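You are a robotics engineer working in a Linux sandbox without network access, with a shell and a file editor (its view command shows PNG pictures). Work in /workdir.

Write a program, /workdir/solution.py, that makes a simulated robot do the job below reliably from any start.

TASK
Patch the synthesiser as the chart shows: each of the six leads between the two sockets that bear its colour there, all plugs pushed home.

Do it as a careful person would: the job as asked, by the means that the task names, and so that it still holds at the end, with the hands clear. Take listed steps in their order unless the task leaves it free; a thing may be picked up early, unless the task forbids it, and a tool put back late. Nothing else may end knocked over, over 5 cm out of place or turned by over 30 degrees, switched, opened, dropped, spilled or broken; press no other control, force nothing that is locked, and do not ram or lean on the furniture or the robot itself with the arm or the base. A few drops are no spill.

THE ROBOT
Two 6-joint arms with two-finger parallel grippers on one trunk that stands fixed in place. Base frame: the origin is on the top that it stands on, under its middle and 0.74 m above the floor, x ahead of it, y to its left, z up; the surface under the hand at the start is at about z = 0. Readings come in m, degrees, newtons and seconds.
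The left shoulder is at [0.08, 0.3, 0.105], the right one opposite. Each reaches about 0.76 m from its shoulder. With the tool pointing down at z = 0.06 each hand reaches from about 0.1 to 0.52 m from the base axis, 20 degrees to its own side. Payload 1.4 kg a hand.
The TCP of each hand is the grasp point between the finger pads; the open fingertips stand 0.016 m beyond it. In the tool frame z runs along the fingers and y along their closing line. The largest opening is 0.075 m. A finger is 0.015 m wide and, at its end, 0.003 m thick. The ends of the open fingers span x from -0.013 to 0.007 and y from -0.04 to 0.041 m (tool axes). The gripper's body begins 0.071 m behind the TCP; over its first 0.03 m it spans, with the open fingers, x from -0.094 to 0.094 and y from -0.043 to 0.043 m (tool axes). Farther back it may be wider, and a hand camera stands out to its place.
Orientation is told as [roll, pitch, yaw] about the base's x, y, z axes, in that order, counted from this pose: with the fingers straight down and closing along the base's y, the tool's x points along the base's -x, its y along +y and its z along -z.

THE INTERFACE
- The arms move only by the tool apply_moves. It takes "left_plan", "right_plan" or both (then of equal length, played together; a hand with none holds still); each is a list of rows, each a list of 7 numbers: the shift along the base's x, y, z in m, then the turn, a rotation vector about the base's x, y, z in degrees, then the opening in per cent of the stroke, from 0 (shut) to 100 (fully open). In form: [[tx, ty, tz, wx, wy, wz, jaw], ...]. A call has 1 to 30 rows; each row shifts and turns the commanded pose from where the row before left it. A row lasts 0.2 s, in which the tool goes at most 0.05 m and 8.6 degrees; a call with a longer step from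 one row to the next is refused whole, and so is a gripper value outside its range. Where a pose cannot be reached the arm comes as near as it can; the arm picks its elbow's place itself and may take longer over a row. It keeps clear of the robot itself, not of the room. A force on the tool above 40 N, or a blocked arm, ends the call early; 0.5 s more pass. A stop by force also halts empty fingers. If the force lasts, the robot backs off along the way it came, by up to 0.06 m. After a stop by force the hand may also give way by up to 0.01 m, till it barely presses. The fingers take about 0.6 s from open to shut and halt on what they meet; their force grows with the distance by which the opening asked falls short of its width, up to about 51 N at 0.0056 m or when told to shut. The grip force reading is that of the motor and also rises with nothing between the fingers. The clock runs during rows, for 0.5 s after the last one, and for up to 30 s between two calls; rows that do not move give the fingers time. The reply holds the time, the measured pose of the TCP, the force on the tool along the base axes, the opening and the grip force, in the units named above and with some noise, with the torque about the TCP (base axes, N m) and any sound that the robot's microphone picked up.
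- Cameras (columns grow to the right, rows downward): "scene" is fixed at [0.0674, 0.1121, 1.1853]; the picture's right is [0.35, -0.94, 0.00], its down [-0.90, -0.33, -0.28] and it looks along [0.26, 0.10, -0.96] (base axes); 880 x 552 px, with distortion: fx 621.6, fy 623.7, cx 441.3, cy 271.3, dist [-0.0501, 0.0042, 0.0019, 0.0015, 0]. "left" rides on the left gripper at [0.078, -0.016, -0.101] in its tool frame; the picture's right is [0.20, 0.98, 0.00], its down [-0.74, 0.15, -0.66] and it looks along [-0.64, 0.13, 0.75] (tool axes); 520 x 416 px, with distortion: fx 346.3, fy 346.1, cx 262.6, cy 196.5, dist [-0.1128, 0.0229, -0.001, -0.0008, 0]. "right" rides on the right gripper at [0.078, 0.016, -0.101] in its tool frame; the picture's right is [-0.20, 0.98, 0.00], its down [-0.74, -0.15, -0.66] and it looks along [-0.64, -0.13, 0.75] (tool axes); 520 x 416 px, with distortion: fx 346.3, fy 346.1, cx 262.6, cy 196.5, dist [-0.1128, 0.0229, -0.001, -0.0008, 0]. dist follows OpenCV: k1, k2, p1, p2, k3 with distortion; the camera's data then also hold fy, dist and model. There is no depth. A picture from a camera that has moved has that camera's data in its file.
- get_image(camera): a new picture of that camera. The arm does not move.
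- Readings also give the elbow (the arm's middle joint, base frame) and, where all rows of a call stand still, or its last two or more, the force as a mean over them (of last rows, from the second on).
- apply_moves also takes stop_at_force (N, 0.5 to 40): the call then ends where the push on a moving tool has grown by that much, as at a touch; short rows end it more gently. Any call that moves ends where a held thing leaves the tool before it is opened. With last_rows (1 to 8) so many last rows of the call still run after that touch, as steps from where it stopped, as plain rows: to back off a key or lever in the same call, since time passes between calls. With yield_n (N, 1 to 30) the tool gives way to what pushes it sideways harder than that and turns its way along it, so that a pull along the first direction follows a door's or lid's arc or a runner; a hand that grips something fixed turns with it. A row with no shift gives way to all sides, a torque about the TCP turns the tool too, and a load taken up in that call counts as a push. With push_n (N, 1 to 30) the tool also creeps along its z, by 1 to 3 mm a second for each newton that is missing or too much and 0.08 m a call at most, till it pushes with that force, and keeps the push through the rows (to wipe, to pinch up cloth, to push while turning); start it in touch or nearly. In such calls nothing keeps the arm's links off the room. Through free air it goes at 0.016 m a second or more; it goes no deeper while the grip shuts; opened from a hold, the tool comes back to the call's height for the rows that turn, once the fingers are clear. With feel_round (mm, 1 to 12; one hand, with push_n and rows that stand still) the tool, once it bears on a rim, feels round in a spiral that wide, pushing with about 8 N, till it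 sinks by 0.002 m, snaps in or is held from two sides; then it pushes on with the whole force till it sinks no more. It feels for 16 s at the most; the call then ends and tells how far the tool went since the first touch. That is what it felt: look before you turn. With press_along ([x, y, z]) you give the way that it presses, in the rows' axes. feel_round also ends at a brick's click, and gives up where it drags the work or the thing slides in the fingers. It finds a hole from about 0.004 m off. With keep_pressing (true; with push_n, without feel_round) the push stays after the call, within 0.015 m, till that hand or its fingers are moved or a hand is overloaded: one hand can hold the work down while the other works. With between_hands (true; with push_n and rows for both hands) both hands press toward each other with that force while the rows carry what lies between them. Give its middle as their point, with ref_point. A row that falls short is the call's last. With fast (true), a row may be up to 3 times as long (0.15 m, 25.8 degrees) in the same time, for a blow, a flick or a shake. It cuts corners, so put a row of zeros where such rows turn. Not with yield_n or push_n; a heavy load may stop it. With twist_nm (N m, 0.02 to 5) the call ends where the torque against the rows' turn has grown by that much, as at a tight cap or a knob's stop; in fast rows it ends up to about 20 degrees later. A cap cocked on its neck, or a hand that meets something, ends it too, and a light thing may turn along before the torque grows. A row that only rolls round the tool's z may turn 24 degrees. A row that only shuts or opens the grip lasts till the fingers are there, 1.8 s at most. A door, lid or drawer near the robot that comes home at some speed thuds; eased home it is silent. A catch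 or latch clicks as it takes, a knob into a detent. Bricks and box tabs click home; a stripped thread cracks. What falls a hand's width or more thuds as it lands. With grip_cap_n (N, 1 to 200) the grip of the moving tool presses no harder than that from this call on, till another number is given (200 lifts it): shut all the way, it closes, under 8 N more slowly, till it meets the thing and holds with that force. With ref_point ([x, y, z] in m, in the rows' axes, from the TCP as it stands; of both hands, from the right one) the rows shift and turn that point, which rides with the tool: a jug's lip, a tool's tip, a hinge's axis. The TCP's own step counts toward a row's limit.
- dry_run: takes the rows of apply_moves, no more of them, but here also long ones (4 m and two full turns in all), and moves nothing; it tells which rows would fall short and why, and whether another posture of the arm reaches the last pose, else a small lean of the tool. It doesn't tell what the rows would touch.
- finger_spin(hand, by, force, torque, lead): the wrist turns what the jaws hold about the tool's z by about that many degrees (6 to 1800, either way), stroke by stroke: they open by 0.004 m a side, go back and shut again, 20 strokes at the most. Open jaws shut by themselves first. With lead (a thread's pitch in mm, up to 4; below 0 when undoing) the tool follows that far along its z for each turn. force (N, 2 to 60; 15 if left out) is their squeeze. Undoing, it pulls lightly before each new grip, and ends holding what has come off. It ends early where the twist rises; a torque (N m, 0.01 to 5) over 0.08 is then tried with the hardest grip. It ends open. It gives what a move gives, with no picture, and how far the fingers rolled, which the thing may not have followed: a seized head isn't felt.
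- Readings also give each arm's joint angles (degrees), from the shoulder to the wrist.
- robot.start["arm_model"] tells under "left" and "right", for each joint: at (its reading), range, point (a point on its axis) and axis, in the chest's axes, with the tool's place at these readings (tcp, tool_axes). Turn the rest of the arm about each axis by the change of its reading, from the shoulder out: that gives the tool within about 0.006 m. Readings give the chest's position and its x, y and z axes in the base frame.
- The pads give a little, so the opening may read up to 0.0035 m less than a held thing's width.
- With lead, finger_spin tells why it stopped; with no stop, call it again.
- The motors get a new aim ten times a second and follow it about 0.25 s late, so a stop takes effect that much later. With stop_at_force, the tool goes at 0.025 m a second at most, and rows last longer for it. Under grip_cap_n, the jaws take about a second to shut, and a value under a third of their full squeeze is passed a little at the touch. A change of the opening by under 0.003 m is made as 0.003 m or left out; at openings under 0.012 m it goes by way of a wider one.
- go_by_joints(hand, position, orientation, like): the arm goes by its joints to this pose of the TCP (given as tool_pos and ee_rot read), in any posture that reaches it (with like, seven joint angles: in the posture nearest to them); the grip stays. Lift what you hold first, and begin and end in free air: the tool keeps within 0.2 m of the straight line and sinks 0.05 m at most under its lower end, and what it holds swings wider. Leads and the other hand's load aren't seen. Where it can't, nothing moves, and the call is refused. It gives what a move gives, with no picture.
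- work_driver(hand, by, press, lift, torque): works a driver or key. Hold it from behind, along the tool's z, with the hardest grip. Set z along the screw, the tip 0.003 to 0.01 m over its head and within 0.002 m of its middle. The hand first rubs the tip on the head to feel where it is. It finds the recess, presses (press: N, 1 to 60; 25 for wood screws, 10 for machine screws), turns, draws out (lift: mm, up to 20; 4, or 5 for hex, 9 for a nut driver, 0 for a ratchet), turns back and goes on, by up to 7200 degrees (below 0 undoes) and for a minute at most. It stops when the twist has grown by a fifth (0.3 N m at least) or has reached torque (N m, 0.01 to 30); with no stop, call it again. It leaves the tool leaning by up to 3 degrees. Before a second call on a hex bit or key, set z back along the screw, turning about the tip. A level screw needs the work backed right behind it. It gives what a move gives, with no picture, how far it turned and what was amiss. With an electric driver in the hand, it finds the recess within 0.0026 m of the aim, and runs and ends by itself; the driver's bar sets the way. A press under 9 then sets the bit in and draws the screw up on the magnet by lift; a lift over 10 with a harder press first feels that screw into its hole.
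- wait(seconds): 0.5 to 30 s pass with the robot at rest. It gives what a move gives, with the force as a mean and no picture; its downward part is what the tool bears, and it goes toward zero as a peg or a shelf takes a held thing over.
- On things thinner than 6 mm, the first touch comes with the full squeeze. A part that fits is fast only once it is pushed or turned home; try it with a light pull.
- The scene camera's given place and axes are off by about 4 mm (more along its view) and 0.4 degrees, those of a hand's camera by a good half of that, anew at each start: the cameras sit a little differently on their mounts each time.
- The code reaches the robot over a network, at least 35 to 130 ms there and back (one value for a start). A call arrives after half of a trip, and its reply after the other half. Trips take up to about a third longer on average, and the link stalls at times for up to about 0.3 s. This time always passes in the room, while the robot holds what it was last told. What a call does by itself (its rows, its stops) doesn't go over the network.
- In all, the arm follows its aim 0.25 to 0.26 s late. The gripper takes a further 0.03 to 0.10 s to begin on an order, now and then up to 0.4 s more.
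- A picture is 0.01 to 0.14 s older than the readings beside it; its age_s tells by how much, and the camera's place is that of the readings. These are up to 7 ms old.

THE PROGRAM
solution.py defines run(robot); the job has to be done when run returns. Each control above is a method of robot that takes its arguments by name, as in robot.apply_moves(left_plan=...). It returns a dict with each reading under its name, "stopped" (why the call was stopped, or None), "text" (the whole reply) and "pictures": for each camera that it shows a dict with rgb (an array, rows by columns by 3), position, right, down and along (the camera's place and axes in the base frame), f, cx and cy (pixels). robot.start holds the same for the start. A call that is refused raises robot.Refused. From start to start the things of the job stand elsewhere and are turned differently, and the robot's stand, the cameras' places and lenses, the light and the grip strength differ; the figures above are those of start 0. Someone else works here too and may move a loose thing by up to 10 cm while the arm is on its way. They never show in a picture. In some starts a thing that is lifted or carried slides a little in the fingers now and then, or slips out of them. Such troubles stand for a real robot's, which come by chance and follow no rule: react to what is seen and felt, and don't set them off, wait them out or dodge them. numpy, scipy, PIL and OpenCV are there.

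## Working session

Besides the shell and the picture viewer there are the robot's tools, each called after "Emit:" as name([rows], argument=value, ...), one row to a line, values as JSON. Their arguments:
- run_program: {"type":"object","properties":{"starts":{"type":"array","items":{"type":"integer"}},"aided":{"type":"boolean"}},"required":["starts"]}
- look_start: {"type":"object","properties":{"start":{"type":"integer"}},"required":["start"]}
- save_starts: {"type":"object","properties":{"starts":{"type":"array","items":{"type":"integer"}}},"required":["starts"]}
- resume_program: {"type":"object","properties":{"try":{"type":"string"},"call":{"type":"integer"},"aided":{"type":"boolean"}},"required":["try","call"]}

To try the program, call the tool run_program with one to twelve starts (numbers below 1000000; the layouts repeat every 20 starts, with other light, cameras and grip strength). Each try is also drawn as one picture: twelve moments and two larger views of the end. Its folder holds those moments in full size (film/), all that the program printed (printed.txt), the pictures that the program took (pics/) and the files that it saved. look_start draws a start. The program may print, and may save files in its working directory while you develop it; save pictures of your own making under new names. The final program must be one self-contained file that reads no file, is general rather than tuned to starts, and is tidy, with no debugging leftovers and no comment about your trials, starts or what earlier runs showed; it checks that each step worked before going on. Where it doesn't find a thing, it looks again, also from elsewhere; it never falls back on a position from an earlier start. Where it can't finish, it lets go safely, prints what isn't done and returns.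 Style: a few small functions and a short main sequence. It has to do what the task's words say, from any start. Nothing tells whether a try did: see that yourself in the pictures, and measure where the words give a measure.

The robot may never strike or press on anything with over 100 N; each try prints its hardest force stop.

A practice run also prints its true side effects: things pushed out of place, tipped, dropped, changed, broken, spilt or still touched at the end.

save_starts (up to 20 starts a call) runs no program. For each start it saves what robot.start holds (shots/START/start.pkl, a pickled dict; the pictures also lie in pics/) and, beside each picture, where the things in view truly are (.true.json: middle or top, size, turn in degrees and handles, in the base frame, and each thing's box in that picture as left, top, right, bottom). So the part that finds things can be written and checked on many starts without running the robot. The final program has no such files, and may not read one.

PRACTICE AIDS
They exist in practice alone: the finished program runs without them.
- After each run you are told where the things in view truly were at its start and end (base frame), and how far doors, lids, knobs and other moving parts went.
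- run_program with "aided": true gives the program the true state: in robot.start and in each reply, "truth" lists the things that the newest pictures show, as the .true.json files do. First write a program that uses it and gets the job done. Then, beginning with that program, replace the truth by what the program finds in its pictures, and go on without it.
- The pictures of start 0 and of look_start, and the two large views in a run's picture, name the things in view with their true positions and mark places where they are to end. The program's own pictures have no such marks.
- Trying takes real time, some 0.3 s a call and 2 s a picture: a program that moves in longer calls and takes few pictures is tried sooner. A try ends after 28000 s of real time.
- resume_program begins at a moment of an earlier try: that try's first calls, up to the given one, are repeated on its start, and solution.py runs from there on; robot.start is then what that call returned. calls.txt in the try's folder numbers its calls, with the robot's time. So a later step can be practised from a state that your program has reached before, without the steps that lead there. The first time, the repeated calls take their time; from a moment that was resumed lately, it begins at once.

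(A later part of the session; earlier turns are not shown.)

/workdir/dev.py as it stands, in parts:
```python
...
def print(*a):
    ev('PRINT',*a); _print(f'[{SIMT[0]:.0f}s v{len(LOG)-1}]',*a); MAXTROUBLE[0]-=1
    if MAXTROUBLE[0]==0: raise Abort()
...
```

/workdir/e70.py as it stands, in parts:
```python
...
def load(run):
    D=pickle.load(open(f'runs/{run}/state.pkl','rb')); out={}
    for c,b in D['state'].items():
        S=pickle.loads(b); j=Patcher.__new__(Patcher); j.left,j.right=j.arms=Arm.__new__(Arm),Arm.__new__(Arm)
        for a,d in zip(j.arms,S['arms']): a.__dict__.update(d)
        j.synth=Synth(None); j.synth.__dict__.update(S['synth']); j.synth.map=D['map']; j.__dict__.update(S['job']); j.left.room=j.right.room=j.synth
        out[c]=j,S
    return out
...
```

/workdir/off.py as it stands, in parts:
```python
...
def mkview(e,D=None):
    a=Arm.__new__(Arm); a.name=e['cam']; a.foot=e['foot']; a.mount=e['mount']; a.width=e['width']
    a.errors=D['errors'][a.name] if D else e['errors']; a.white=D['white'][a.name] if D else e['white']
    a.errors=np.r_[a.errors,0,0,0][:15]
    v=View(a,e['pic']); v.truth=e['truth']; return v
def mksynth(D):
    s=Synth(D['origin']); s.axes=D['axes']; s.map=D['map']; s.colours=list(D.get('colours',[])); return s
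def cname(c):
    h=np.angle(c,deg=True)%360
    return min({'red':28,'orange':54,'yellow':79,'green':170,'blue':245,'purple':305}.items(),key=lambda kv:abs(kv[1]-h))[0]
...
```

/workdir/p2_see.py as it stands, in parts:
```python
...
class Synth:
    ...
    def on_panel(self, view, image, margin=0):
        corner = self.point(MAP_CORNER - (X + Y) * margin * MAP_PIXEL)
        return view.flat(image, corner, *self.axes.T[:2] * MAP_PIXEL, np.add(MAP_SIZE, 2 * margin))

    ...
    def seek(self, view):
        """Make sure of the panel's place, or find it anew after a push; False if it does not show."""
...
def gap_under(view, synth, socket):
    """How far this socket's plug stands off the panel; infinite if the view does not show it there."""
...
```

Emit:
run_program(starts=[300,301,303,305,306,308,309,311,313,315,316,319], aided=false)

```text
start 300: the program ran to its end; ended at 1625 s after 775 calls; force stops 0; side effects: none; picture: runs/063_start300/film.png
truly, at the start (base frame, m): red lead middle [0.528, -0.11, 0.003]; red plug middle [0.421, -0.092, 0.006], turned 90.0 degrees; red plug middle [0.421, -0.128, 0.006], turned 90.0 degrees; yellow lead middle [0.336, 0.595, 0.012]; yellow plug middle [0.229, 0.611, 0.015], turned 91.0 degrees; yellow plug middle [0.229, 0.576, 0.015], turned 91.0 degrees; blue lead middle [0.601, -0.23, 0.004]; blue plug middle [0.509, -0.174, 0.006], turned 70.0 degrees; blue plug middle [0.494, -0.208, 0.006], turned 68.0 degrees; green lead middle [0.337, 0.525, 0.012]; green plug middle [0.23, 0.541, 0.015], turned 91.0 degrees; green plug middle [0.23, 0.506, 0.015], turned 91.0 degrees; purple lead middle [0.631, -0.237, 0.005]; purple plug middle [0.525, -0.266, 0.007], turned 118.0 degrees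; purple plug middle [0.545, -0.306, 0.006], turned 121.0 degrees; orange lead middle [0.343, 0.065, 0.012]
truly, at the end (base frame, m): red lead middle [0.355, 0.389, 0.085]; red plug middle [0.384, 0.354, 0.072], turned -72.0 degrees; red plug middle [0.383, 0.4, 0.072], turned -164.0 degrees; yellow lead middle [0.416, 0.344, 0.093]; yellow plug middle [0.347, 0.4, 0.072], turned 94.0 degrees; yellow plug middle [0.385, 0.262, 0.072], turned 174.0 degrees; blue lead middle [0.409, 0.31, 0.1]; blue plug middle [0.348, 0.354, 0.072], turned 5.0 degrees; blue plug middle [0.386, 0.217, 0.072], turned 168.0 degrees; green lead middle [0.396, 0.266, 0.097]; green plug middle [0.312, 0.307, 0.072], turned 90.0 degrees; green plug middle [0.349, 0.215, 0.072], turned -111.0 degrees; purple lead middle [0.407, 0.224, 0.116]; purple plug middle [0.35, 0.17, 0.072], turned -115.0 degrees; purple plug middle [0.349, 0.262, 0.072], turned 172.0 degrees; orange lead middle [0.388, 0.234, 0.114]

start 301: the program ran to its end; ended at 1642 s after 790 calls; force stops 0; side effects: none; picture: runs/063_start301/film.png
truly, at the start (base frame, m): red lead middle [0.455, -0.26, 0.003]; red plug middle [0.347, -0.247, 0.006], turned 92.0 degrees; red plug middle [0.349, -0.282, 0.006], turned 92.0 degrees; yellow lead middle [0.304, 0.45, 0.012]; yellow plug middle [0.197, 0.469, 0.015], turned 89.0 degrees; yellow plug middle [0.196, 0.434, 0.015], turned 89.0 degrees; blue lead middle [0.556, -0.326, 0.003]; blue plug middle [0.449, -0.307, 0.006], turned 89.0 degrees; blue plug middle [0.449, -0.342, 0.006], turned 89.0 degrees; green lead middle [0.303, 0.38, 0.012]; green plug middle [0.196, 0.399, 0.015], turned 89.0 degrees; green plug middle [0.195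, 0.364, 0.015], turned 89.0 degrees; purple lead middle [0.498, -0.416, 0.003]; purple plug middle [0.39, -0.399, 0.006], turned 91.0 degrees; purple plug middle [0.391, -0.434, 0.006], turned 91.0 degrees; orange lead middle [0.295, -0.08, 0.012]
truly, at the end (base frame, m): red lead middle [0.4, 0.228, 0.073]; red plug middle [0.344, 0.207, 0.072], turned -14.0 degrees; red plug middle [0.344, 0.253, 0.072], turned 160.0 degrees; yellow lead middle [0.377, 0.182, 0.09]; yellow plug middle [0.309, 0.254, 0.072], turned 73.0 degrees; yellow plug middle [0.342, 0.115, 0.072], turned 146.0 degrees; blue lead middle [0.373, 0.152, 0.099]; blue plug middle [0.341, 0.07, 0.072], turned 136.0 degrees; blue plug middle [0.308, 0.208, 0.072], turned -115.0 degrees; green lead middle [0.349, 0.115, 0.102]; green plug middle [0.271, 0.162, 0.072], turned 53.0 degrees; green plug middle [0.306, 0.07, 0.072], turned -120.0 degrees; purple lead middle [0.301, 0.04, 0.086]; purple plug middle [0.305, 0.024, 0.072], turned 146.0 degrees; purple plug middle [0.307, 0.116, 0.072], turned -23.0 degrees; orange lead middle [0.311, 0.01, 0.079]

start 303: the program ran to its end; ended at 1620 s after 788 calls; force stops 0; side effects: none; picture: runs/063_start303/film.png
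truly, at the start (base frame, m): red lead middle [0.469, -0.249, 0.003]; red plug middle [0.36, -0.244, 0.006], turned 97.0 degrees; red plug middle [0.364, -0.279, 0.006], turned 97.0 degrees; yellow lead middle [0.31, 0.45, 0.012]; yellow plug middle [0.203, 0.467, 0.015], turned 90.0 degrees; yellow plug middle [0.203, 0.433, 0.015], turned 90.0 degrees; blue lead middle [0.499, -0.32, 0.003]; blue plug middle [0.391, -0.316, 0.006], turned 97.0 degrees; blue plug middle [0.395, -0.351, 0.006], turned 97.0 degrees; green lead middle [0.31, 0.38, 0.012]; green plug middle [0.203, 0.397, 0.015], turned 90.0 degrees; green plug middle [0.203, 0.363, 0.015], turned 90.0 degrees; purple lead middle [0.511, -0.45, 0.003]; purple plug middle [0.419, -0.392, 0.006], turned 67.0 degrees; purple plug middle [0.406, -0.425, 0.006], turned 67.0 degrees; orange lead middle [0.31, -0.08, 0.012]
truly, at the end (base frame, m): red lead middle [0.421, 0.234, 0.092]; red plug middle [0.355, 0.208, 0.072], turned -39.0 degrees; red plug middle [0.355, 0.254, 0.072], turned 167.0 degrees; yellow lead middle [0.385, 0.181, 0.099]; yellow plug middle [0.319, 0.253, 0.072], turned 75.0 degrees; yellow plug middle [0.355, 0.116, 0.072], turned 145.0 degrees; blue lead middle [0.328, 0.122, 0.077]; blue plug middle [0.319, 0.208, 0.072], turned 160.0 degrees; blue plug middle [0.355, 0.07, 0.073], turned 102.0 degrees; green lead middle [0.348, 0.116, 0.098]; green plug middle [0.283, 0.162, 0.072], turned 55.0 degrees; green plug middle [0.319, 0.07, 0.073], turned 65.0 degrees; purple lead middle [0.383, 0.072, 0.1]; purple plug middle [0.319, 0.115, 0.072], turned 97.0 degrees; purple plug middle [0.319, 0.024, 0.072], turned 133.0 degrees; orange lead middle [0.331, 0.006, 0.077]

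start 305: the program ran to its end; ended at 1616 s after 825 calls; force stops 0; side effects: none; picture: runs/063_start305/film.png
truly, at the start (base frame, m): red lead middle [0.553, -0.196, 0.003]; red plug middle [0.445, -0.187, 0.006], turned 94.0 degrees; red plug middle [0.448, -0.222, 0.006], turned 94.0 degrees; yellow lead middle [0.336, 0.5, 0.012]; yellow plug middle [0.229, 0.518, 0.015], turned 90.0 degrees; yellow plug middle [0.229, 0.483, 0.015], turned 90.0 degrees; blue lead middle [0.638, -0.283, 0.003]; blue plug middle [0.535, -0.25, 0.006], turned 81.0 degrees; blue plug middle [0.53, -0.285, 0.006], turned 81.0 degrees; green lead middle [0.336, 0.43, 0.012]; green plug middle [0.229, 0.448, 0.015], turned 90.0 degrees; green plug middle [0.228, 0.413, 0.015], turned 90.0 degrees; purple lead middle [0.47, -0.391, 0.003]; purple plug middle [0.391, -0.317, 0.006], turned 56.0 degrees; purple plug middle [0.372, -0.346, 0.006], turned 56.0 degrees; orange lead middle [0.333, -0.03, 0.012]
truly, at the end (base frame, m): red lead middle [0.441, 0.284, 0.084]; red plug middle [0.379, 0.304, 0.073], turned 178.0 degrees; red plug middle [0.379, 0.258, 0.072], turned 173.0 degrees; yellow lead middle [0.402, 0.229, 0.098]; yellow plug middle [0.343, 0.304, 0.072], turned 88.0 degrees; yellow plug middle [0.378, 0.166, 0.072], turned -112.0 degrees; blue lead middle [0.405, 0.209, 0.103]; blue plug middle [0.343, 0.258, 0.072], turned -101.0 degrees; blue plug middle [0.378, 0.12, 0.072], turned 154.0 degrees; green lead middle [0.391, 0.175, 0.098]; green plug middle [0.307, 0.212, 0.072], turned 69.0 degrees; green plug middle [0.342, 0.12, 0.072], turned -128.0 degrees; purple lead middle [0.338, 0.095, 0.088]; purple plug middle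 [0.342, 0.166, 0.072], turned 154.0 degrees; purple plug middle [0.342, 0.074, 0.072], turned 155.0 degrees; orange lead middle [0.395, 0.119, 0.103]

start 306: the program ran to its end; ended at 1547 s after 777 calls; force stops 0; side effects: none; picture: runs/063_start306/film.png
truly, at the start (base frame, m): red lead middle [0.607, -0.076, 0.003]; red plug middle [0.5, -0.095, 0.006], turned 109.0 degrees; red plug middle [0.511, -0.128, 0.006], turned 109.0 degrees; yellow lead middle [0.36, 0.6, 0.012]; yellow plug middle [0.253, 0.617, 0.015], turned 90.0 degrees; yellow plug middle [0.253, 0.583, 0.015], turned 90.0 degrees; blue lead middle [0.504, -0.15, 0.003]; blue plug middle [0.41, -0.093, 0.006], turned 86.0 degrees; blue plug middle [0.408, -0.128, 0.006], turned 86.0 degrees; green lead middle [0.36, 0.53, 0.012]; green plug middle [0.253, 0.547, 0.015], turned 90.0 degrees; green plug middle [0.253, 0.513, 0.015], turned 90.0 degrees; purple lead middle [0.633, -0.281, 0.003]; purple plug middle [0.527, -0.257, 0.006], turned 86.0 degrees; purple plug middle [0.525, -0.292, 0.006], turned 86.0 degrees; orange lead middle [0.36, 0.07, 0.012]
truly, at the end (base frame, m): red lead middle [0.469, 0.385, 0.087]; red plug middle [0.404, 0.405, 0.072], turned -164.0 degrees; red plug middle [0.404, 0.359, 0.072], turned -88.0 degrees; yellow lead middle [0.446, 0.357, 0.093]; yellow plug middle [0.369, 0.405, 0.072], turned 104.0 degrees; yellow plug middle [0.405, 0.267, 0.072], turned -99.0 degrees; blue lead middle [0.425, 0.313, 0.11]; blue plug middle [0.368, 0.359, 0.072], turned -82.0 degrees; blue plug middle [0.405, 0.221, 0.072], turned 166.0 degrees; green lead middle [0.382, 0.229, 0.086]; green plug middle [0.333, 0.313, 0.072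], turned 85.0 degrees; green plug middle [0.368, 0.221, 0.072], turned -109.0 degrees; purple lead middle [0.425, 0.23, 0.117]; purple plug middle [0.369, 0.267, 0.072], turned -6.0 degrees; purple plug middle [0.369, 0.175, 0.072], turned 157.0 degrees; orange lead middle [0.408, 0.234, 0.119]

start 308: the program ran to its end; ended at 1748 s after 894 calls; force stops 0; side effects: none; picture: runs/063_start308/film.png
truly, at the start (base frame, m): red lead middle [0.55, -0.231, 0.004]; red plug middle [0.442, -0.244, 0.006], turned 105.0 degrees; red plug middle [0.453, -0.278, 0.007], turned 107.0 degrees; yellow lead middle [0.31, 0.45, 0.012]; yellow plug middle [0.203, 0.433, 0.015], turned 90.0 degrees; blue lead middle [0.45, -0.272, 0.003]; blue plug middle [0.342, -0.272, 0.006], turned 98.0 degrees; blue plug middle [0.347, -0.306, 0.006], turned 99.0 degrees; green lead middle [0.31, 0.38, 0.012]; green plug middle [0.203, 0.397, 0.015], turned 90.0 degrees; green plug middle [0.203, 0.363, 0.015], turned 90.0 degrees; purple lead middle [0.6, -0.446, 0.003]; purple plug middle [0.512, -0.382, 0.006], turned 64.0 degrees; purple plug middle [0.496, -0.414, 0.006], turned 63.0 degrees; orange lead middle [0.31, -0.08, 0.012]; orange plug middle [0.203, -0.063, 0.015], turned 90.0 degrees
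truly, at the end (base frame, m): red lead middle [0.408, 0.235, 0.077]; red plug middle [0.356, 0.254, 0.072], turned 168.0 degrees; red plug middle [0.356, 0.208, 0.072], turned 165.0 degrees; yellow lead middle [0.392, 0.186, 0.098]; yellow plug middle [0.32, 0.254, 0.072], turned 74.0 degrees; yellow plug middle [0.356, 0.116, 0.072], turned 148.0 degrees; blue lead middle [0.345, 0.111, 0.087]; blue plug middle [0.32, 0.208, 0.072], turned -112.0 degrees; blue plug middle [0.356, 0.07, 0.072], turned -150.0 degrees; green lead middle [0.352, 0.101, 0.099]; green plug middle [0.284, 0.162, 0.072], turned 53.0 degrees; green plug middle [0.319, 0.07, 0.073], turned -116.0 degrees; purple lead middle [0.379, 0.077, 0.115]; purple plug middle [0.319, 0.116, 0.072], turned 158.0 degrees; purple plug middle [0.319, 0.024, 0.072], turned 146.0 degrees; orange lead middle [0.32, 0.009, 0.078]

start 309: the program ran to its end; ended at 1513 s after 751 calls; force stops 0; side effects: none; picture: runs/063_start309/film.png
truly, at the start (base frame, m): red lead middle [0.552, -0.125, 0.003]; red plug middle [0.446, -0.1, 0.006], turned 86.0 degrees; red plug middle [0.444, -0.135, 0.006], turned 88.0 degrees; yellow lead middle [0.295, 0.601, 0.012]; yellow plug middle [0.188, 0.616, 0.015], turned 91.0 degrees; yellow plug middle [0.188, 0.581, 0.015], turned 91.0 degrees; blue lead middle [0.447, -0.152, 0.005]; blue plug middle [0.348, -0.111, 0.006], turned 75.0 degrees; blue plug middle [0.34, -0.145, 0.006], turned 75.0 degrees; green lead middle [0.297, 0.531, 0.012]; green plug middle [0.189, 0.546, 0.015], turned 91.0 degrees; green plug middle [0.19, 0.511, 0.015], turned 91.0 degrees; purple lead middle [0.448, -0.187, 0.003]; purple plug middle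 [0.344, -0.22, 0.006], turned 117.0 degrees; purple plug middle [0.36, -0.251, 0.006], turned 117.0 degrees; orange lead middle [0.306, 0.071, 0.012]
truly, at the end (base frame, m): red lead middle [0.396, 0.402, 0.083]; red plug middle [0.344, 0.361, 0.072], turned 9.0 degrees; red plug middle [0.343, 0.407, 0.072], turned -164.0 degrees; yellow lead middle [0.381, 0.365, 0.087]; yellow plug middle [0.307, 0.406, 0.072], turned 109.0 degrees; yellow plug middle [0.346, 0.269, 0.072], turned -8.0 degrees; blue lead middle [0.356, 0.314, 0.102]; blue plug middle [0.308, 0.36, 0.072], turned -80.0 degrees; blue plug middle [0.347, 0.223, 0.072], turned 167.0 degrees; green lead middle [0.359, 0.283, 0.113]; green plug middle [0.273, 0.313, 0.072], turned 91.0 degrees; green plug middle [0.311, 0.222, 0.072], turned 74.0 degrees; purple lead middle [0.375, 0.229, 0.111]; purple plug middle [0.31, 0.268, 0.072], turned 81.0 degrees; purple plug middle [0.312, 0.176, 0.072], turned 152.0 degrees; orange lead middle [0.361, 0.224, 0.107]

start 311: the program ran to its end; ended at 1493 s after 761 calls; force stops 0; side effects: none; picture: runs/063_start311/film.png
truly, at the start (base frame, m): red lead middle [0.539, -0.195, 0.003]; red plug middle [0.43, -0.202, 0.006], turned 103.0 degrees; red plug middle [0.438, -0.236, 0.006], turned 103.0 degrees; yellow lead middle [0.306, 0.495, 0.012]; yellow plug middle [0.199, 0.514, 0.015], turned 89.0 degrees; yellow plug middle [0.199, 0.479, 0.015], turned 89.0 degrees; blue lead middle [0.427, -0.306, 0.004]; blue plug middle [0.349, -0.231, 0.006], turned 58.0 degrees; blue plug middle [0.326, -0.265, 0.006], turned 57.0 degrees; green lead middle [0.305, 0.425, 0.012]; green plug middle [0.198, 0.444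, 0.015], turned 89.0 degrees; green plug middle [0.198, 0.409, 0.015], turned 89.0 degrees; purple lead middle [0.44, -0.31, 0.005]; purple plug middle [0.328, -0.315, 0.007], turned 103.0 degrees; purple plug middle [0.342, -0.349, 0.006], turned 101.0 degrees; orange lead middle [0.3, -0.035, 0.012]
truly, at the end (base frame, m): red lead middle [0.411, 0.276, 0.084]; red plug middle [0.348, 0.299, 0.072], turned 176.0 degrees; red plug middle [0.347, 0.253, 0.072], turned 167.0 degrees; yellow lead middle [0.343, 0.212, 0.094]; yellow plug middle [0.312, 0.3, 0.072], turned 86.0 degrees; yellow plug middle [0.347, 0.162, 0.072], turned -110.0 degrees; blue lead middle [0.375, 0.199, 0.091]; blue plug middle [0.346, 0.115, 0.072], turned 154.0 degrees; blue plug middle [0.311, 0.253, 0.072], turned 75.0 degrees; green lead middle [0.351, 0.157, 0.105]; green plug middle [0.31, 0.116, 0.072], turned 73.0 degrees; green plug middle [0.275, 0.208, 0.072], turned 60.0 degrees; purple lead middle [0.361, 0.095, 0.128]; purple plug middle [0.31, 0.161, 0.072], turned 60.0 degrees; purple plug middle [0.309, 0.07, 0.072], turned 150.0 degrees; orange lead middle [0.345, 0.075, 0.103]

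start 313: the program ran to its end; ended at 1870 s after 1026 calls; force stops 0; side effects: none; picture: runs/063_start313/film.png
truly, at the start (base frame, m): red lead middle [0.476, -0.109, 0.003]; red plug middle [0.37, -0.085, 0.006], turned 87.0 degrees; red plug middle [0.368, -0.12, 0.006], turned 87.0 degrees; yellow lead middle [0.31, 0.6, 0.012]; yellow plug middle [0.203, 0.617, 0.015], turned 90.0 degrees; yellow plug middle [0.203, 0.583, 0.015], turned 90.0 degrees; blue lead middle [0.534, -0.193, 0.003]; blue plug middle [0.43, -0.161, 0.006], turned 86.0 degrees; blue plug middle [0.425, -0.196, 0.006], turned 82.0 degrees; green lead middle [0.31, 0.53, 0.012]; green plug middle [0.203, 0.547, 0.015], turned 90.0 degrees; green plug middle [0.203, 0.513, 0.015], turned 90.0 degrees; purple lead middle [0.583, -0.231, 0.004]; purple plug middle [0.477, -0.255, 0.006], turned 112.0 degrees; purple plug middle [0.491, -0.289, 0.006], turned 112.0 degrees; orange plug middle [0.203, 0.087, 0.015], turned 90.0 degrees
truly, at the end (base frame, m): red lead middle [0.418, 0.387, 0.083]; red plug middle [0.357, 0.405, 0.072], turned -170.0 degrees; red plug middle [0.357, 0.359, 0.072], turned -177.0 degrees; yellow lead middle [0.385, 0.359, 0.107]; yellow plug middle [0.321, 0.405, 0.072], turned 107.0 degrees; yellow plug middle [0.357, 0.267, 0.073], turned -1.0 degrees; blue lead middle [0.386, 0.31, 0.092]; blue plug middle [0.321, 0.359, 0.072], turned 7.0 degrees; blue plug middle [0.357, 0.221, 0.072], turned 169.0 degrees; green lead middle [0.363, 0.274, 0.1]; green plug middle [0.321, 0.221, 0.072], turned 79.0 degrees; green plug middle [0.285, 0.313, 0.072], turned 75.0 degrees; purple lead middle [0.382, 0.217, 0.106];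 purple plug middle [0.321, 0.267, 0.072], turned -7.0 degrees; purple plug middle [0.321, 0.175, 0.072], turned 155.0 degrees; orange lead middle [0.362, 0.24, 0.11]

start 315: the program ran to its end; ended at 1587 s after 787 calls; force stops 0; side effects: none; picture: runs/063_start315/film.png
truly, at the start (base frame, m): red lead middle [0.569, -0.237, 0.003]; red plug middle [0.472, -0.193, 0.006], turned 81.0 degrees; red plug middle [0.459, -0.229, 0.006], turned 75.0 degrees; yellow lead middle [0.36, 0.5, 0.012]; yellow plug middle [0.253, 0.517, 0.015], turned 90.0 degrees; yellow plug middle [0.253, 0.483, 0.015], turned 90.0 degrees; blue lead middle [0.605, -0.276, 0.017]; blue plug middle [0.499, -0.294, 0.007], turned -172.0 degrees; blue plug middle [0.508, -0.317, 0.006], turned -170.0 degrees; green lead middle [0.36, 0.43, 0.012]; green plug middle [0.253, 0.447, 0.015], turned 90.0 degrees; green plug middle [0.253, 0.413, 0.015], turned 90.0 degrees; purple lead middle [0.519, -0.347, 0.003]; purple plug middle [0.41, -0.344, 0.006], turned 98.0 degrees; purple plug middle [0.415, -0.378, 0.006], turned 98.0 degrees; orange lead middle [0.36, -0.03, 0.012]
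truly, at the end (base frame, m): red lead middle [0.47, 0.289, 0.113]; red plug middle [0.405, 0.258, 0.072], turned -7.0 degrees; red plug middle [0.404, 0.305, 0.072], turned -178.0 degrees; yellow lead middle [0.43, 0.232, 0.102]; yellow plug middle [0.368, 0.304, 0.072], turned 88.0 degrees; yellow plug middle [0.405, 0.166, 0.072], turned -110.0 degrees; blue lead middle [0.437, 0.201, 0.11]; blue plug middle [0.369, 0.258, 0.072], turned 75.0 degrees; blue plug middle [0.405, 0.12, 0.073], turned -109.0 degrees; green lead middle [0.408, 0.158, 0.117]; green plug middle [0.368, 0.12, 0.072], turned 64.0 degrees; green plug middle [0.333, 0.213, 0.072], turned 67.0 degrees; purple lead middle [0.43, 0.123, 0.127]; purple plug middle [0.369, 0.166, 0.072], turned 65.0 degrees; purple plug middle [0.369, 0.075, 0.072], turned 159.0 degrees; orange lead middle [0.41, 0.138, 0.125]
Lead between sockets (3, 1) and (5, 1): the plug does not lie as it seemed to.

start 316: the program ran to its end; ended at 2078 s after 1062 calls; force stops 1, the hardest at 40 N; side effects: none; picture: runs/063_start316/film.png
truly, at the start (base frame, m): red lead middle [0.545, -0.299, 0.003]; red plug middle [0.436, -0.293, 0.006], turned 96.0 degrees; red plug middle [0.44, -0.327, 0.006], turned 96.0 degrees; yellow lead middle [0.36, 0.4, 0.012]; yellow plug middle [0.253, 0.417, 0.015], turned 90.0 degrees; yellow plug middle [0.253, 0.383, 0.015], turned 90.0 degrees; blue lead middle [0.644, -0.352, 0.003]; blue plug middle [0.536, -0.371, 0.006], turned 110.0 degrees; blue plug middle [0.549, -0.404, 0.006], turned 108.0 degrees; green lead middle [0.36, 0.33, 0.012]; green plug middle [0.253, 0.347, 0.015], turned 90.0 degrees; green plug middle [0.253, 0.313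, 0.015], turned 90.0 degrees; purple lead middle [0.523, -0.403, 0.003]; purple plug middle [0.417, -0.381, 0.006], turned 87.0 degrees; purple plug middle [0.415, -0.416, 0.006], turned 87.0 degrees; orange lead middle [0.36, -0.13, 0.012]
truly, at the end (base frame, m): red lead middle [0.469, 0.178, 0.083]; red plug middle [0.406, 0.202, 0.072], turned 163.0 degrees; red plug middle [0.406, 0.157, 0.072], turned 158.0 degrees; yellow lead middle [0.434, 0.139, 0.108]; yellow plug middle [0.37, 0.202, 0.072], turned 66.0 degrees; yellow plug middle [0.407, 0.064, 0.073], turned 66.0 degrees; blue lead middle [0.438, 0.099, 0.117]; blue plug middle [0.407, 0.019, 0.073], turned 137.0 degrees; blue plug middle [0.37, 0.156, 0.072], turned -126.0 degrees; green lead middle [0.407, 0.07, 0.116]; green plug middle [0.371, 0.019, 0.072], turned 63.0 degrees; green plug middle [0.335, 0.11, 0.072], turned 51.0 degrees; purple lead middle [0.416, 0.004, 0.117]; purple plug middle [0.371, -0.028, 0.072], turned 37.0 degrees; purple plug middle [0.371, 0.064, 0.072], turned -24.0 degrees; orange lead middle [0.399, -0.013, 0.085]
Lead between sockets (0, 1) and (3, 0): the plug does not lie as it seemed to.

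start 319: the program ran to its end; ended at 1697 s after 818 calls; force stops 1, the hardest at 40 N; side effects: none; picture: runs/063_start319/film.png
truly, at the start (base frame, m): red lead middle [0.539, -0.264, 0.003]; red plug middle [0.433, -0.242, 0.006], turned 88.0 degrees; red plug middle [0.431, -0.277, 0.006], turned 88.0 degrees; yellow lead middle [0.322, 0.444, 0.012]; yellow plug middle [0.214, 0.46, 0.015], turned 91.0 degrees; yellow plug middle [0.215, 0.425, 0.015], turned 91.0 degrees; blue lead middle [0.636, -0.316, 0.003]; blue plug middle [0.528, -0.306, 0.006], turned 94.0 degrees; blue plug middle [0.531, -0.341, 0.006], turned 94.0 degrees; green lead middle [0.323, 0.374, 0.012]; green plug middle [0.215, 0.39, 0.015], turned 91.0 degrees; green plug middle [0.216, 0.355, 0.015], turned 91.0 degrees; purple lead middle [0.483, -0.408, 0.003]; purple plug middle [0.377, -0.383, 0.006], turned 86.0 degrees; purple plug middle [0.375, -0.418, 0.006], turned 86.0 degrees; orange lead middle [0.33, -0.086, 0.012]
truly, at the end (base frame, m): red lead middle [0.43, 0.221, 0.078]; red plug middle [0.369, 0.248, 0.072], turned 165.0 degrees; red plug middle [0.37, 0.202, 0.072], turned 164.0 degrees; yellow lead middle [0.403, 0.18, 0.096]; yellow plug middle [0.333, 0.248, 0.072], turned 74.0 degrees; yellow plug middle [0.372, 0.11, 0.072], turned 148.0 degrees; blue lead middle [0.404, 0.148, 0.102]; blue plug middle [0.334, 0.202, 0.072], turned 61.0 degrees; blue plug middle [0.372, 0.065, 0.072], turned 135.0 degrees; green lead middle [0.362, 0.093, 0.102]; green plug middle [0.299, 0.155, 0.072], turned 55.0 degrees; green plug middle [0.336, 0.064, 0.072], turned -22.0 degrees; purple lead middle [0.401, 0.068, 0.102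]; purple plug middle [0.336, 0.11, 0.072], turned 70.0 degrees; purple plug middle [0.337, 0.018, 0.072], turned 138.0 degrees; orange lead middle [0.365, 0.035, 0.086]
```

```bash
cd /workdir; ls runs/063_start316 runs/063_start316/film; ls runs/063_start316/pics | tail -6; grep -v "apply_moves$\|get_image$" runs/063_start31[69]/calls.txt | head; cat > e75.py <<'EOF'
import glob,cv2,numpy as np
ims=[]
for d in sorted(glob.glob('runs/063*')):
    f=sorted(glob.glob(d+'/pics/*left*.png'))
    im=cv2.imread(f[-1])[:330]; im=cv2.resize(im,None,fx=.8,fy=.8,interpolation=cv2.INTER_AREA)
    cv2.putText(im,d[-3:]+' '+f[-1].split('/')[-1][:4],(2,14),0,.5,(0,0,255),1); ims.append(im)
cv2.imwrite('tmp/s.png',np.vstack([np.hstack(ims[i:i+3]) for i in range(0,12,3)]))
EOF
python3 e75.py
```

```text
runs/063_start316:
calls.txt
film
film.png
pics
printed.txt
solution.py

runs/063_start316/film:
00_0s.png
01_60s.png
02_112s.png
03_193s.png
04_317s.png
05_499s.png
06_698s.png
07_970s.png
08_1205s.png
09_1482s.png
10_1739s.png
11_2078s.png
993_left.json
993_left.png
995_left.json
995_left.png
997_left.json
997_left.png
```

View /workdir/tmp/s.png

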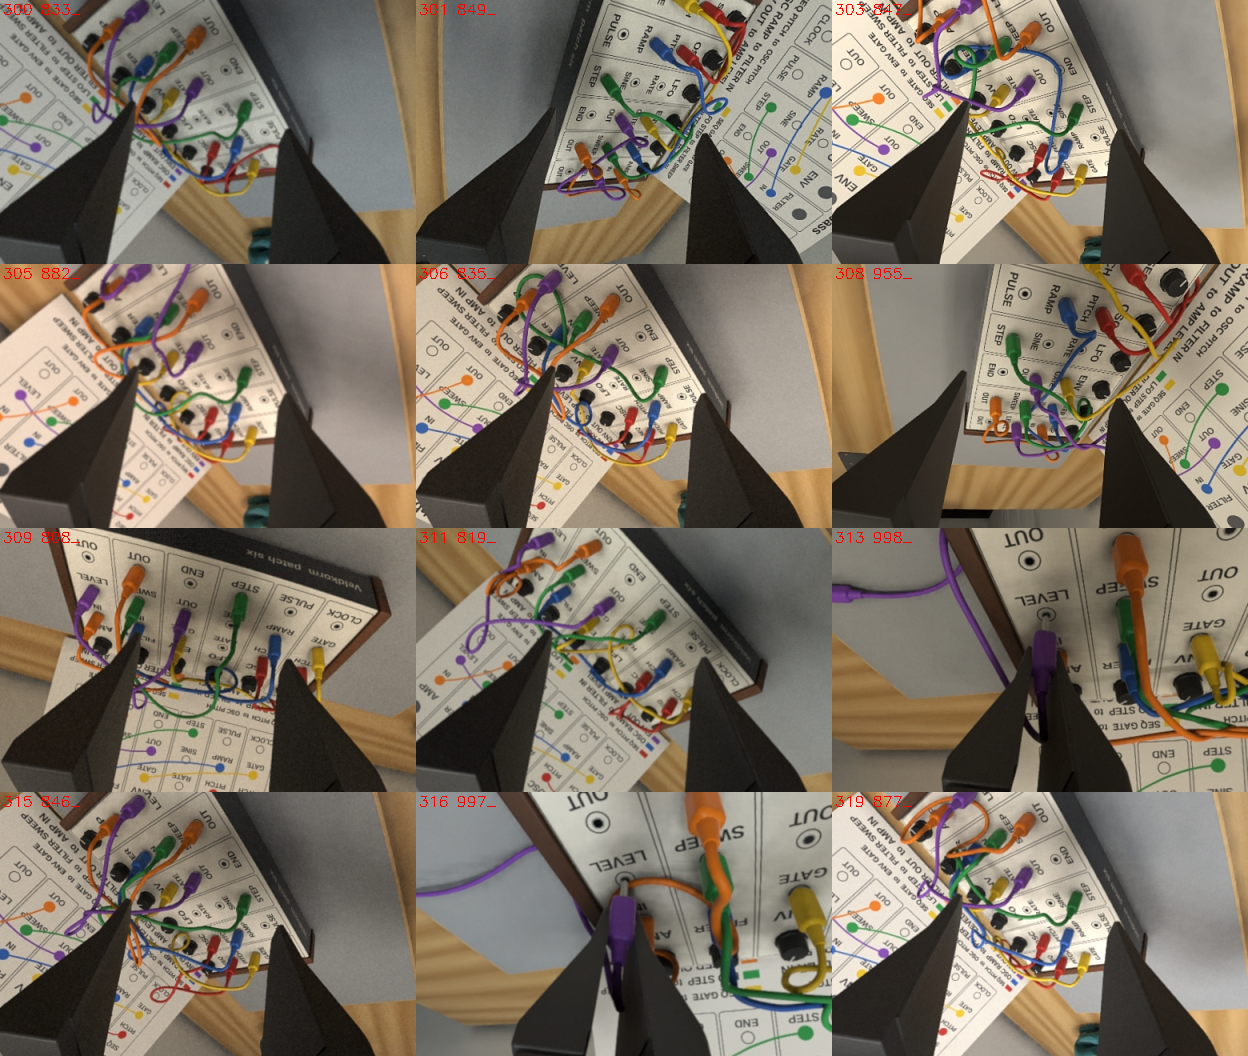

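```bash
cd /workdir && cat > e76.py <<'EOF'
from off import *
import glob,json,pickle,os
ref={int(d.split('start')[1])%20:d for d in sorted(glob.glob('runs/06[12]*'))}
crops=[]
for d in sorted(glob.glob('runs/063*')):
    D=pickle.load(open(ref[int(d[-3:])%20]+'/log.pkl','rb')); e0=D['log'][-1]
    fs=sorted(glob.glob(d+'/pics/*left*.png'),key=lambda f:int(os.path.basename(f).split('_')[0]))
    gaps={}; best={}
    for f in fs[-6:][::-1]:
        J=json.load(open(f[:-4]+'.json')); rgb=cv2.imread(f)[:,:,::-1].copy()
        pic={k:(np.array(v) if isinstance(v,list) else v) for k,v in J.items()}; pic['rgb']=rgb
        v=mkview({**e0,'pic':pic,'width':0.075,'errors':np.zeros(15)}); s=mksynth(D); s.plugged=e0['plugged']
        g=rgb.reshape(-1,3).astype(float); pan=s.on_panel(v,v.rgb).reshape(-1,3); pan=pan[pan.min(1)>np.percentile(pan.min(1),70)]
        if not len(pan): continue
        w=np.median(pan,0); v.arm.white=w/w.mean()
        if not s.seek(v): continue
        for so in s.plugged:
            x=gap_under(v,s,so)
            if x<np.inf: gaps.setdefault(so,[]).append(x*1000)
    o=[so for so,c in e0['plugged'].items() if cname(c)=='orange']
    print(d[-3:],'orange',{so:np.round(gaps.get(so,[]),1).tolist() for so in o},'others median',np.median([np.median(g) for so,g in gaps.items() if so not in o]).round(1),flush=True)
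EOF
timeout 500 python3 e76.py
```

```text
300 orange {(5, 0): [], (4, 2): []} others median nan
301 orange {(5, 0): [1.5, 2.0, 2.0], (4, 2): [0.5, 2.5, 2.0, 2.0, 2.0, 2.0]} others median 1.5
303 orange {(5, 0): [0.0, 2.0], (4, 2): [1.5, 0.5, 2.0, 1.5, 1.5, 1.5]} others median 1.5
305 orange {(5, 0): [0.5], (4, 2): [-0.5, 0.5, 2.0, 2.0, 1.5]} others median 1.0
306 orange {(5, 0): [3.0, 1.5, 1.5, 1.5, 1.5], (4, 2): [3.0, 0.5, 2.0, 1.5, 1.5, 2.0]} others median 0.9
308 orange {(5, 0): [7.0], (4, 2): [3.0, 0.5]} others median 1.1
309 orange {(5, 0): [0.0, 1.0, 1.0, 1.0, 0.0, 1.0], (4, 2): [2.0, 1.5, 2.0, 2.5, 2.5, 2.0]} others median 1.2
311 orange {(5, 0): [0.5], (4, 2): [1.5, 1.5, 2.0, 2.0, 2.0, 1.5]} others median 1.2
313 orange {(5, 0): [], (4, 2): []} others median nan
315 orange {(5, 0): [1.5, -0.5, 0.5], (4, 2): [3.5, 0.5, 1.5, 1.5, 1.5, 1.5]} others median 1.0
316 orange {(5, 0): [-1.0, 6.0, 1.5], (4, 2): [0.5, 2.0, 0.0, 1.5, 2.0, 2.0]} others median 0.6
319 orange {(5, 0): [4.5, 1.0], (4, 2): [2.0, 1.5]} others median 0.1
numpy/_core/fromnumeric.py:3860: RuntimeWarning: Mean of empty slice.
  return _methods._mean(a, axis=axis, dtype=dtype,
numpy/_core/_methods.py:144: RuntimeWarning: invalid value encountered in scalar divide
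  ret = ret.dtype.type(ret / rcount)
```

```bash
cd /workdir && cat > e77.py <<'EOF'
import glob,cv2,os,numpy as np,json
rows=[]
for n in (300,308,313,316,319):
    d=f'runs/063_start{n}'
    fs=sorted(glob.glob(d+'/pics/*left*.png'),key=lambda f:int(os.path.basename(f).split('_')[0]))
    row=[]
    for f in fs[-6:][::-1]:
        J=json.load(open(f[:-4]+'.json'))
        if J['position'][2]<0.24 and row: continue
        o={300:(0.3675,0.285),308:(0.320,0.139),313:(0.321,0.29),316:(0.371,0.087),319:(0.335,0.133)}[n]
        if n==300: o=(0.349,0.285)
        P=np.array([o[0]+0.005,o[1]-0.1,0.072])-J['position']; c=np.array([P@J['right'],P@J['down']])/(P@J['along'])*J['f']+[J['cx'],J['cy']]
        im=cv2.getRectSubPix(cv2.imread(f),(140,116),tuple(c.tolist())); im=(255*(im/255.)**0.7).astype(np.uint8)
        im=cv2.resize(im,(310,257),interpolation=cv2.INTER_CUBIC); cv2.putText(im,f"{n} {os.path.basename(f)[:4]}",(2,14),0,.5,(0,0,255),1); row.append(im)
    row=row[:4]
    while len(row)<4: row.append(row[0]*0)
    rows.append(np.hstack(row))
cv2.imwrite('tmp/s.png',np.vstack(rows))
EOF
python3 e77.py
```

```text
(no output)
```

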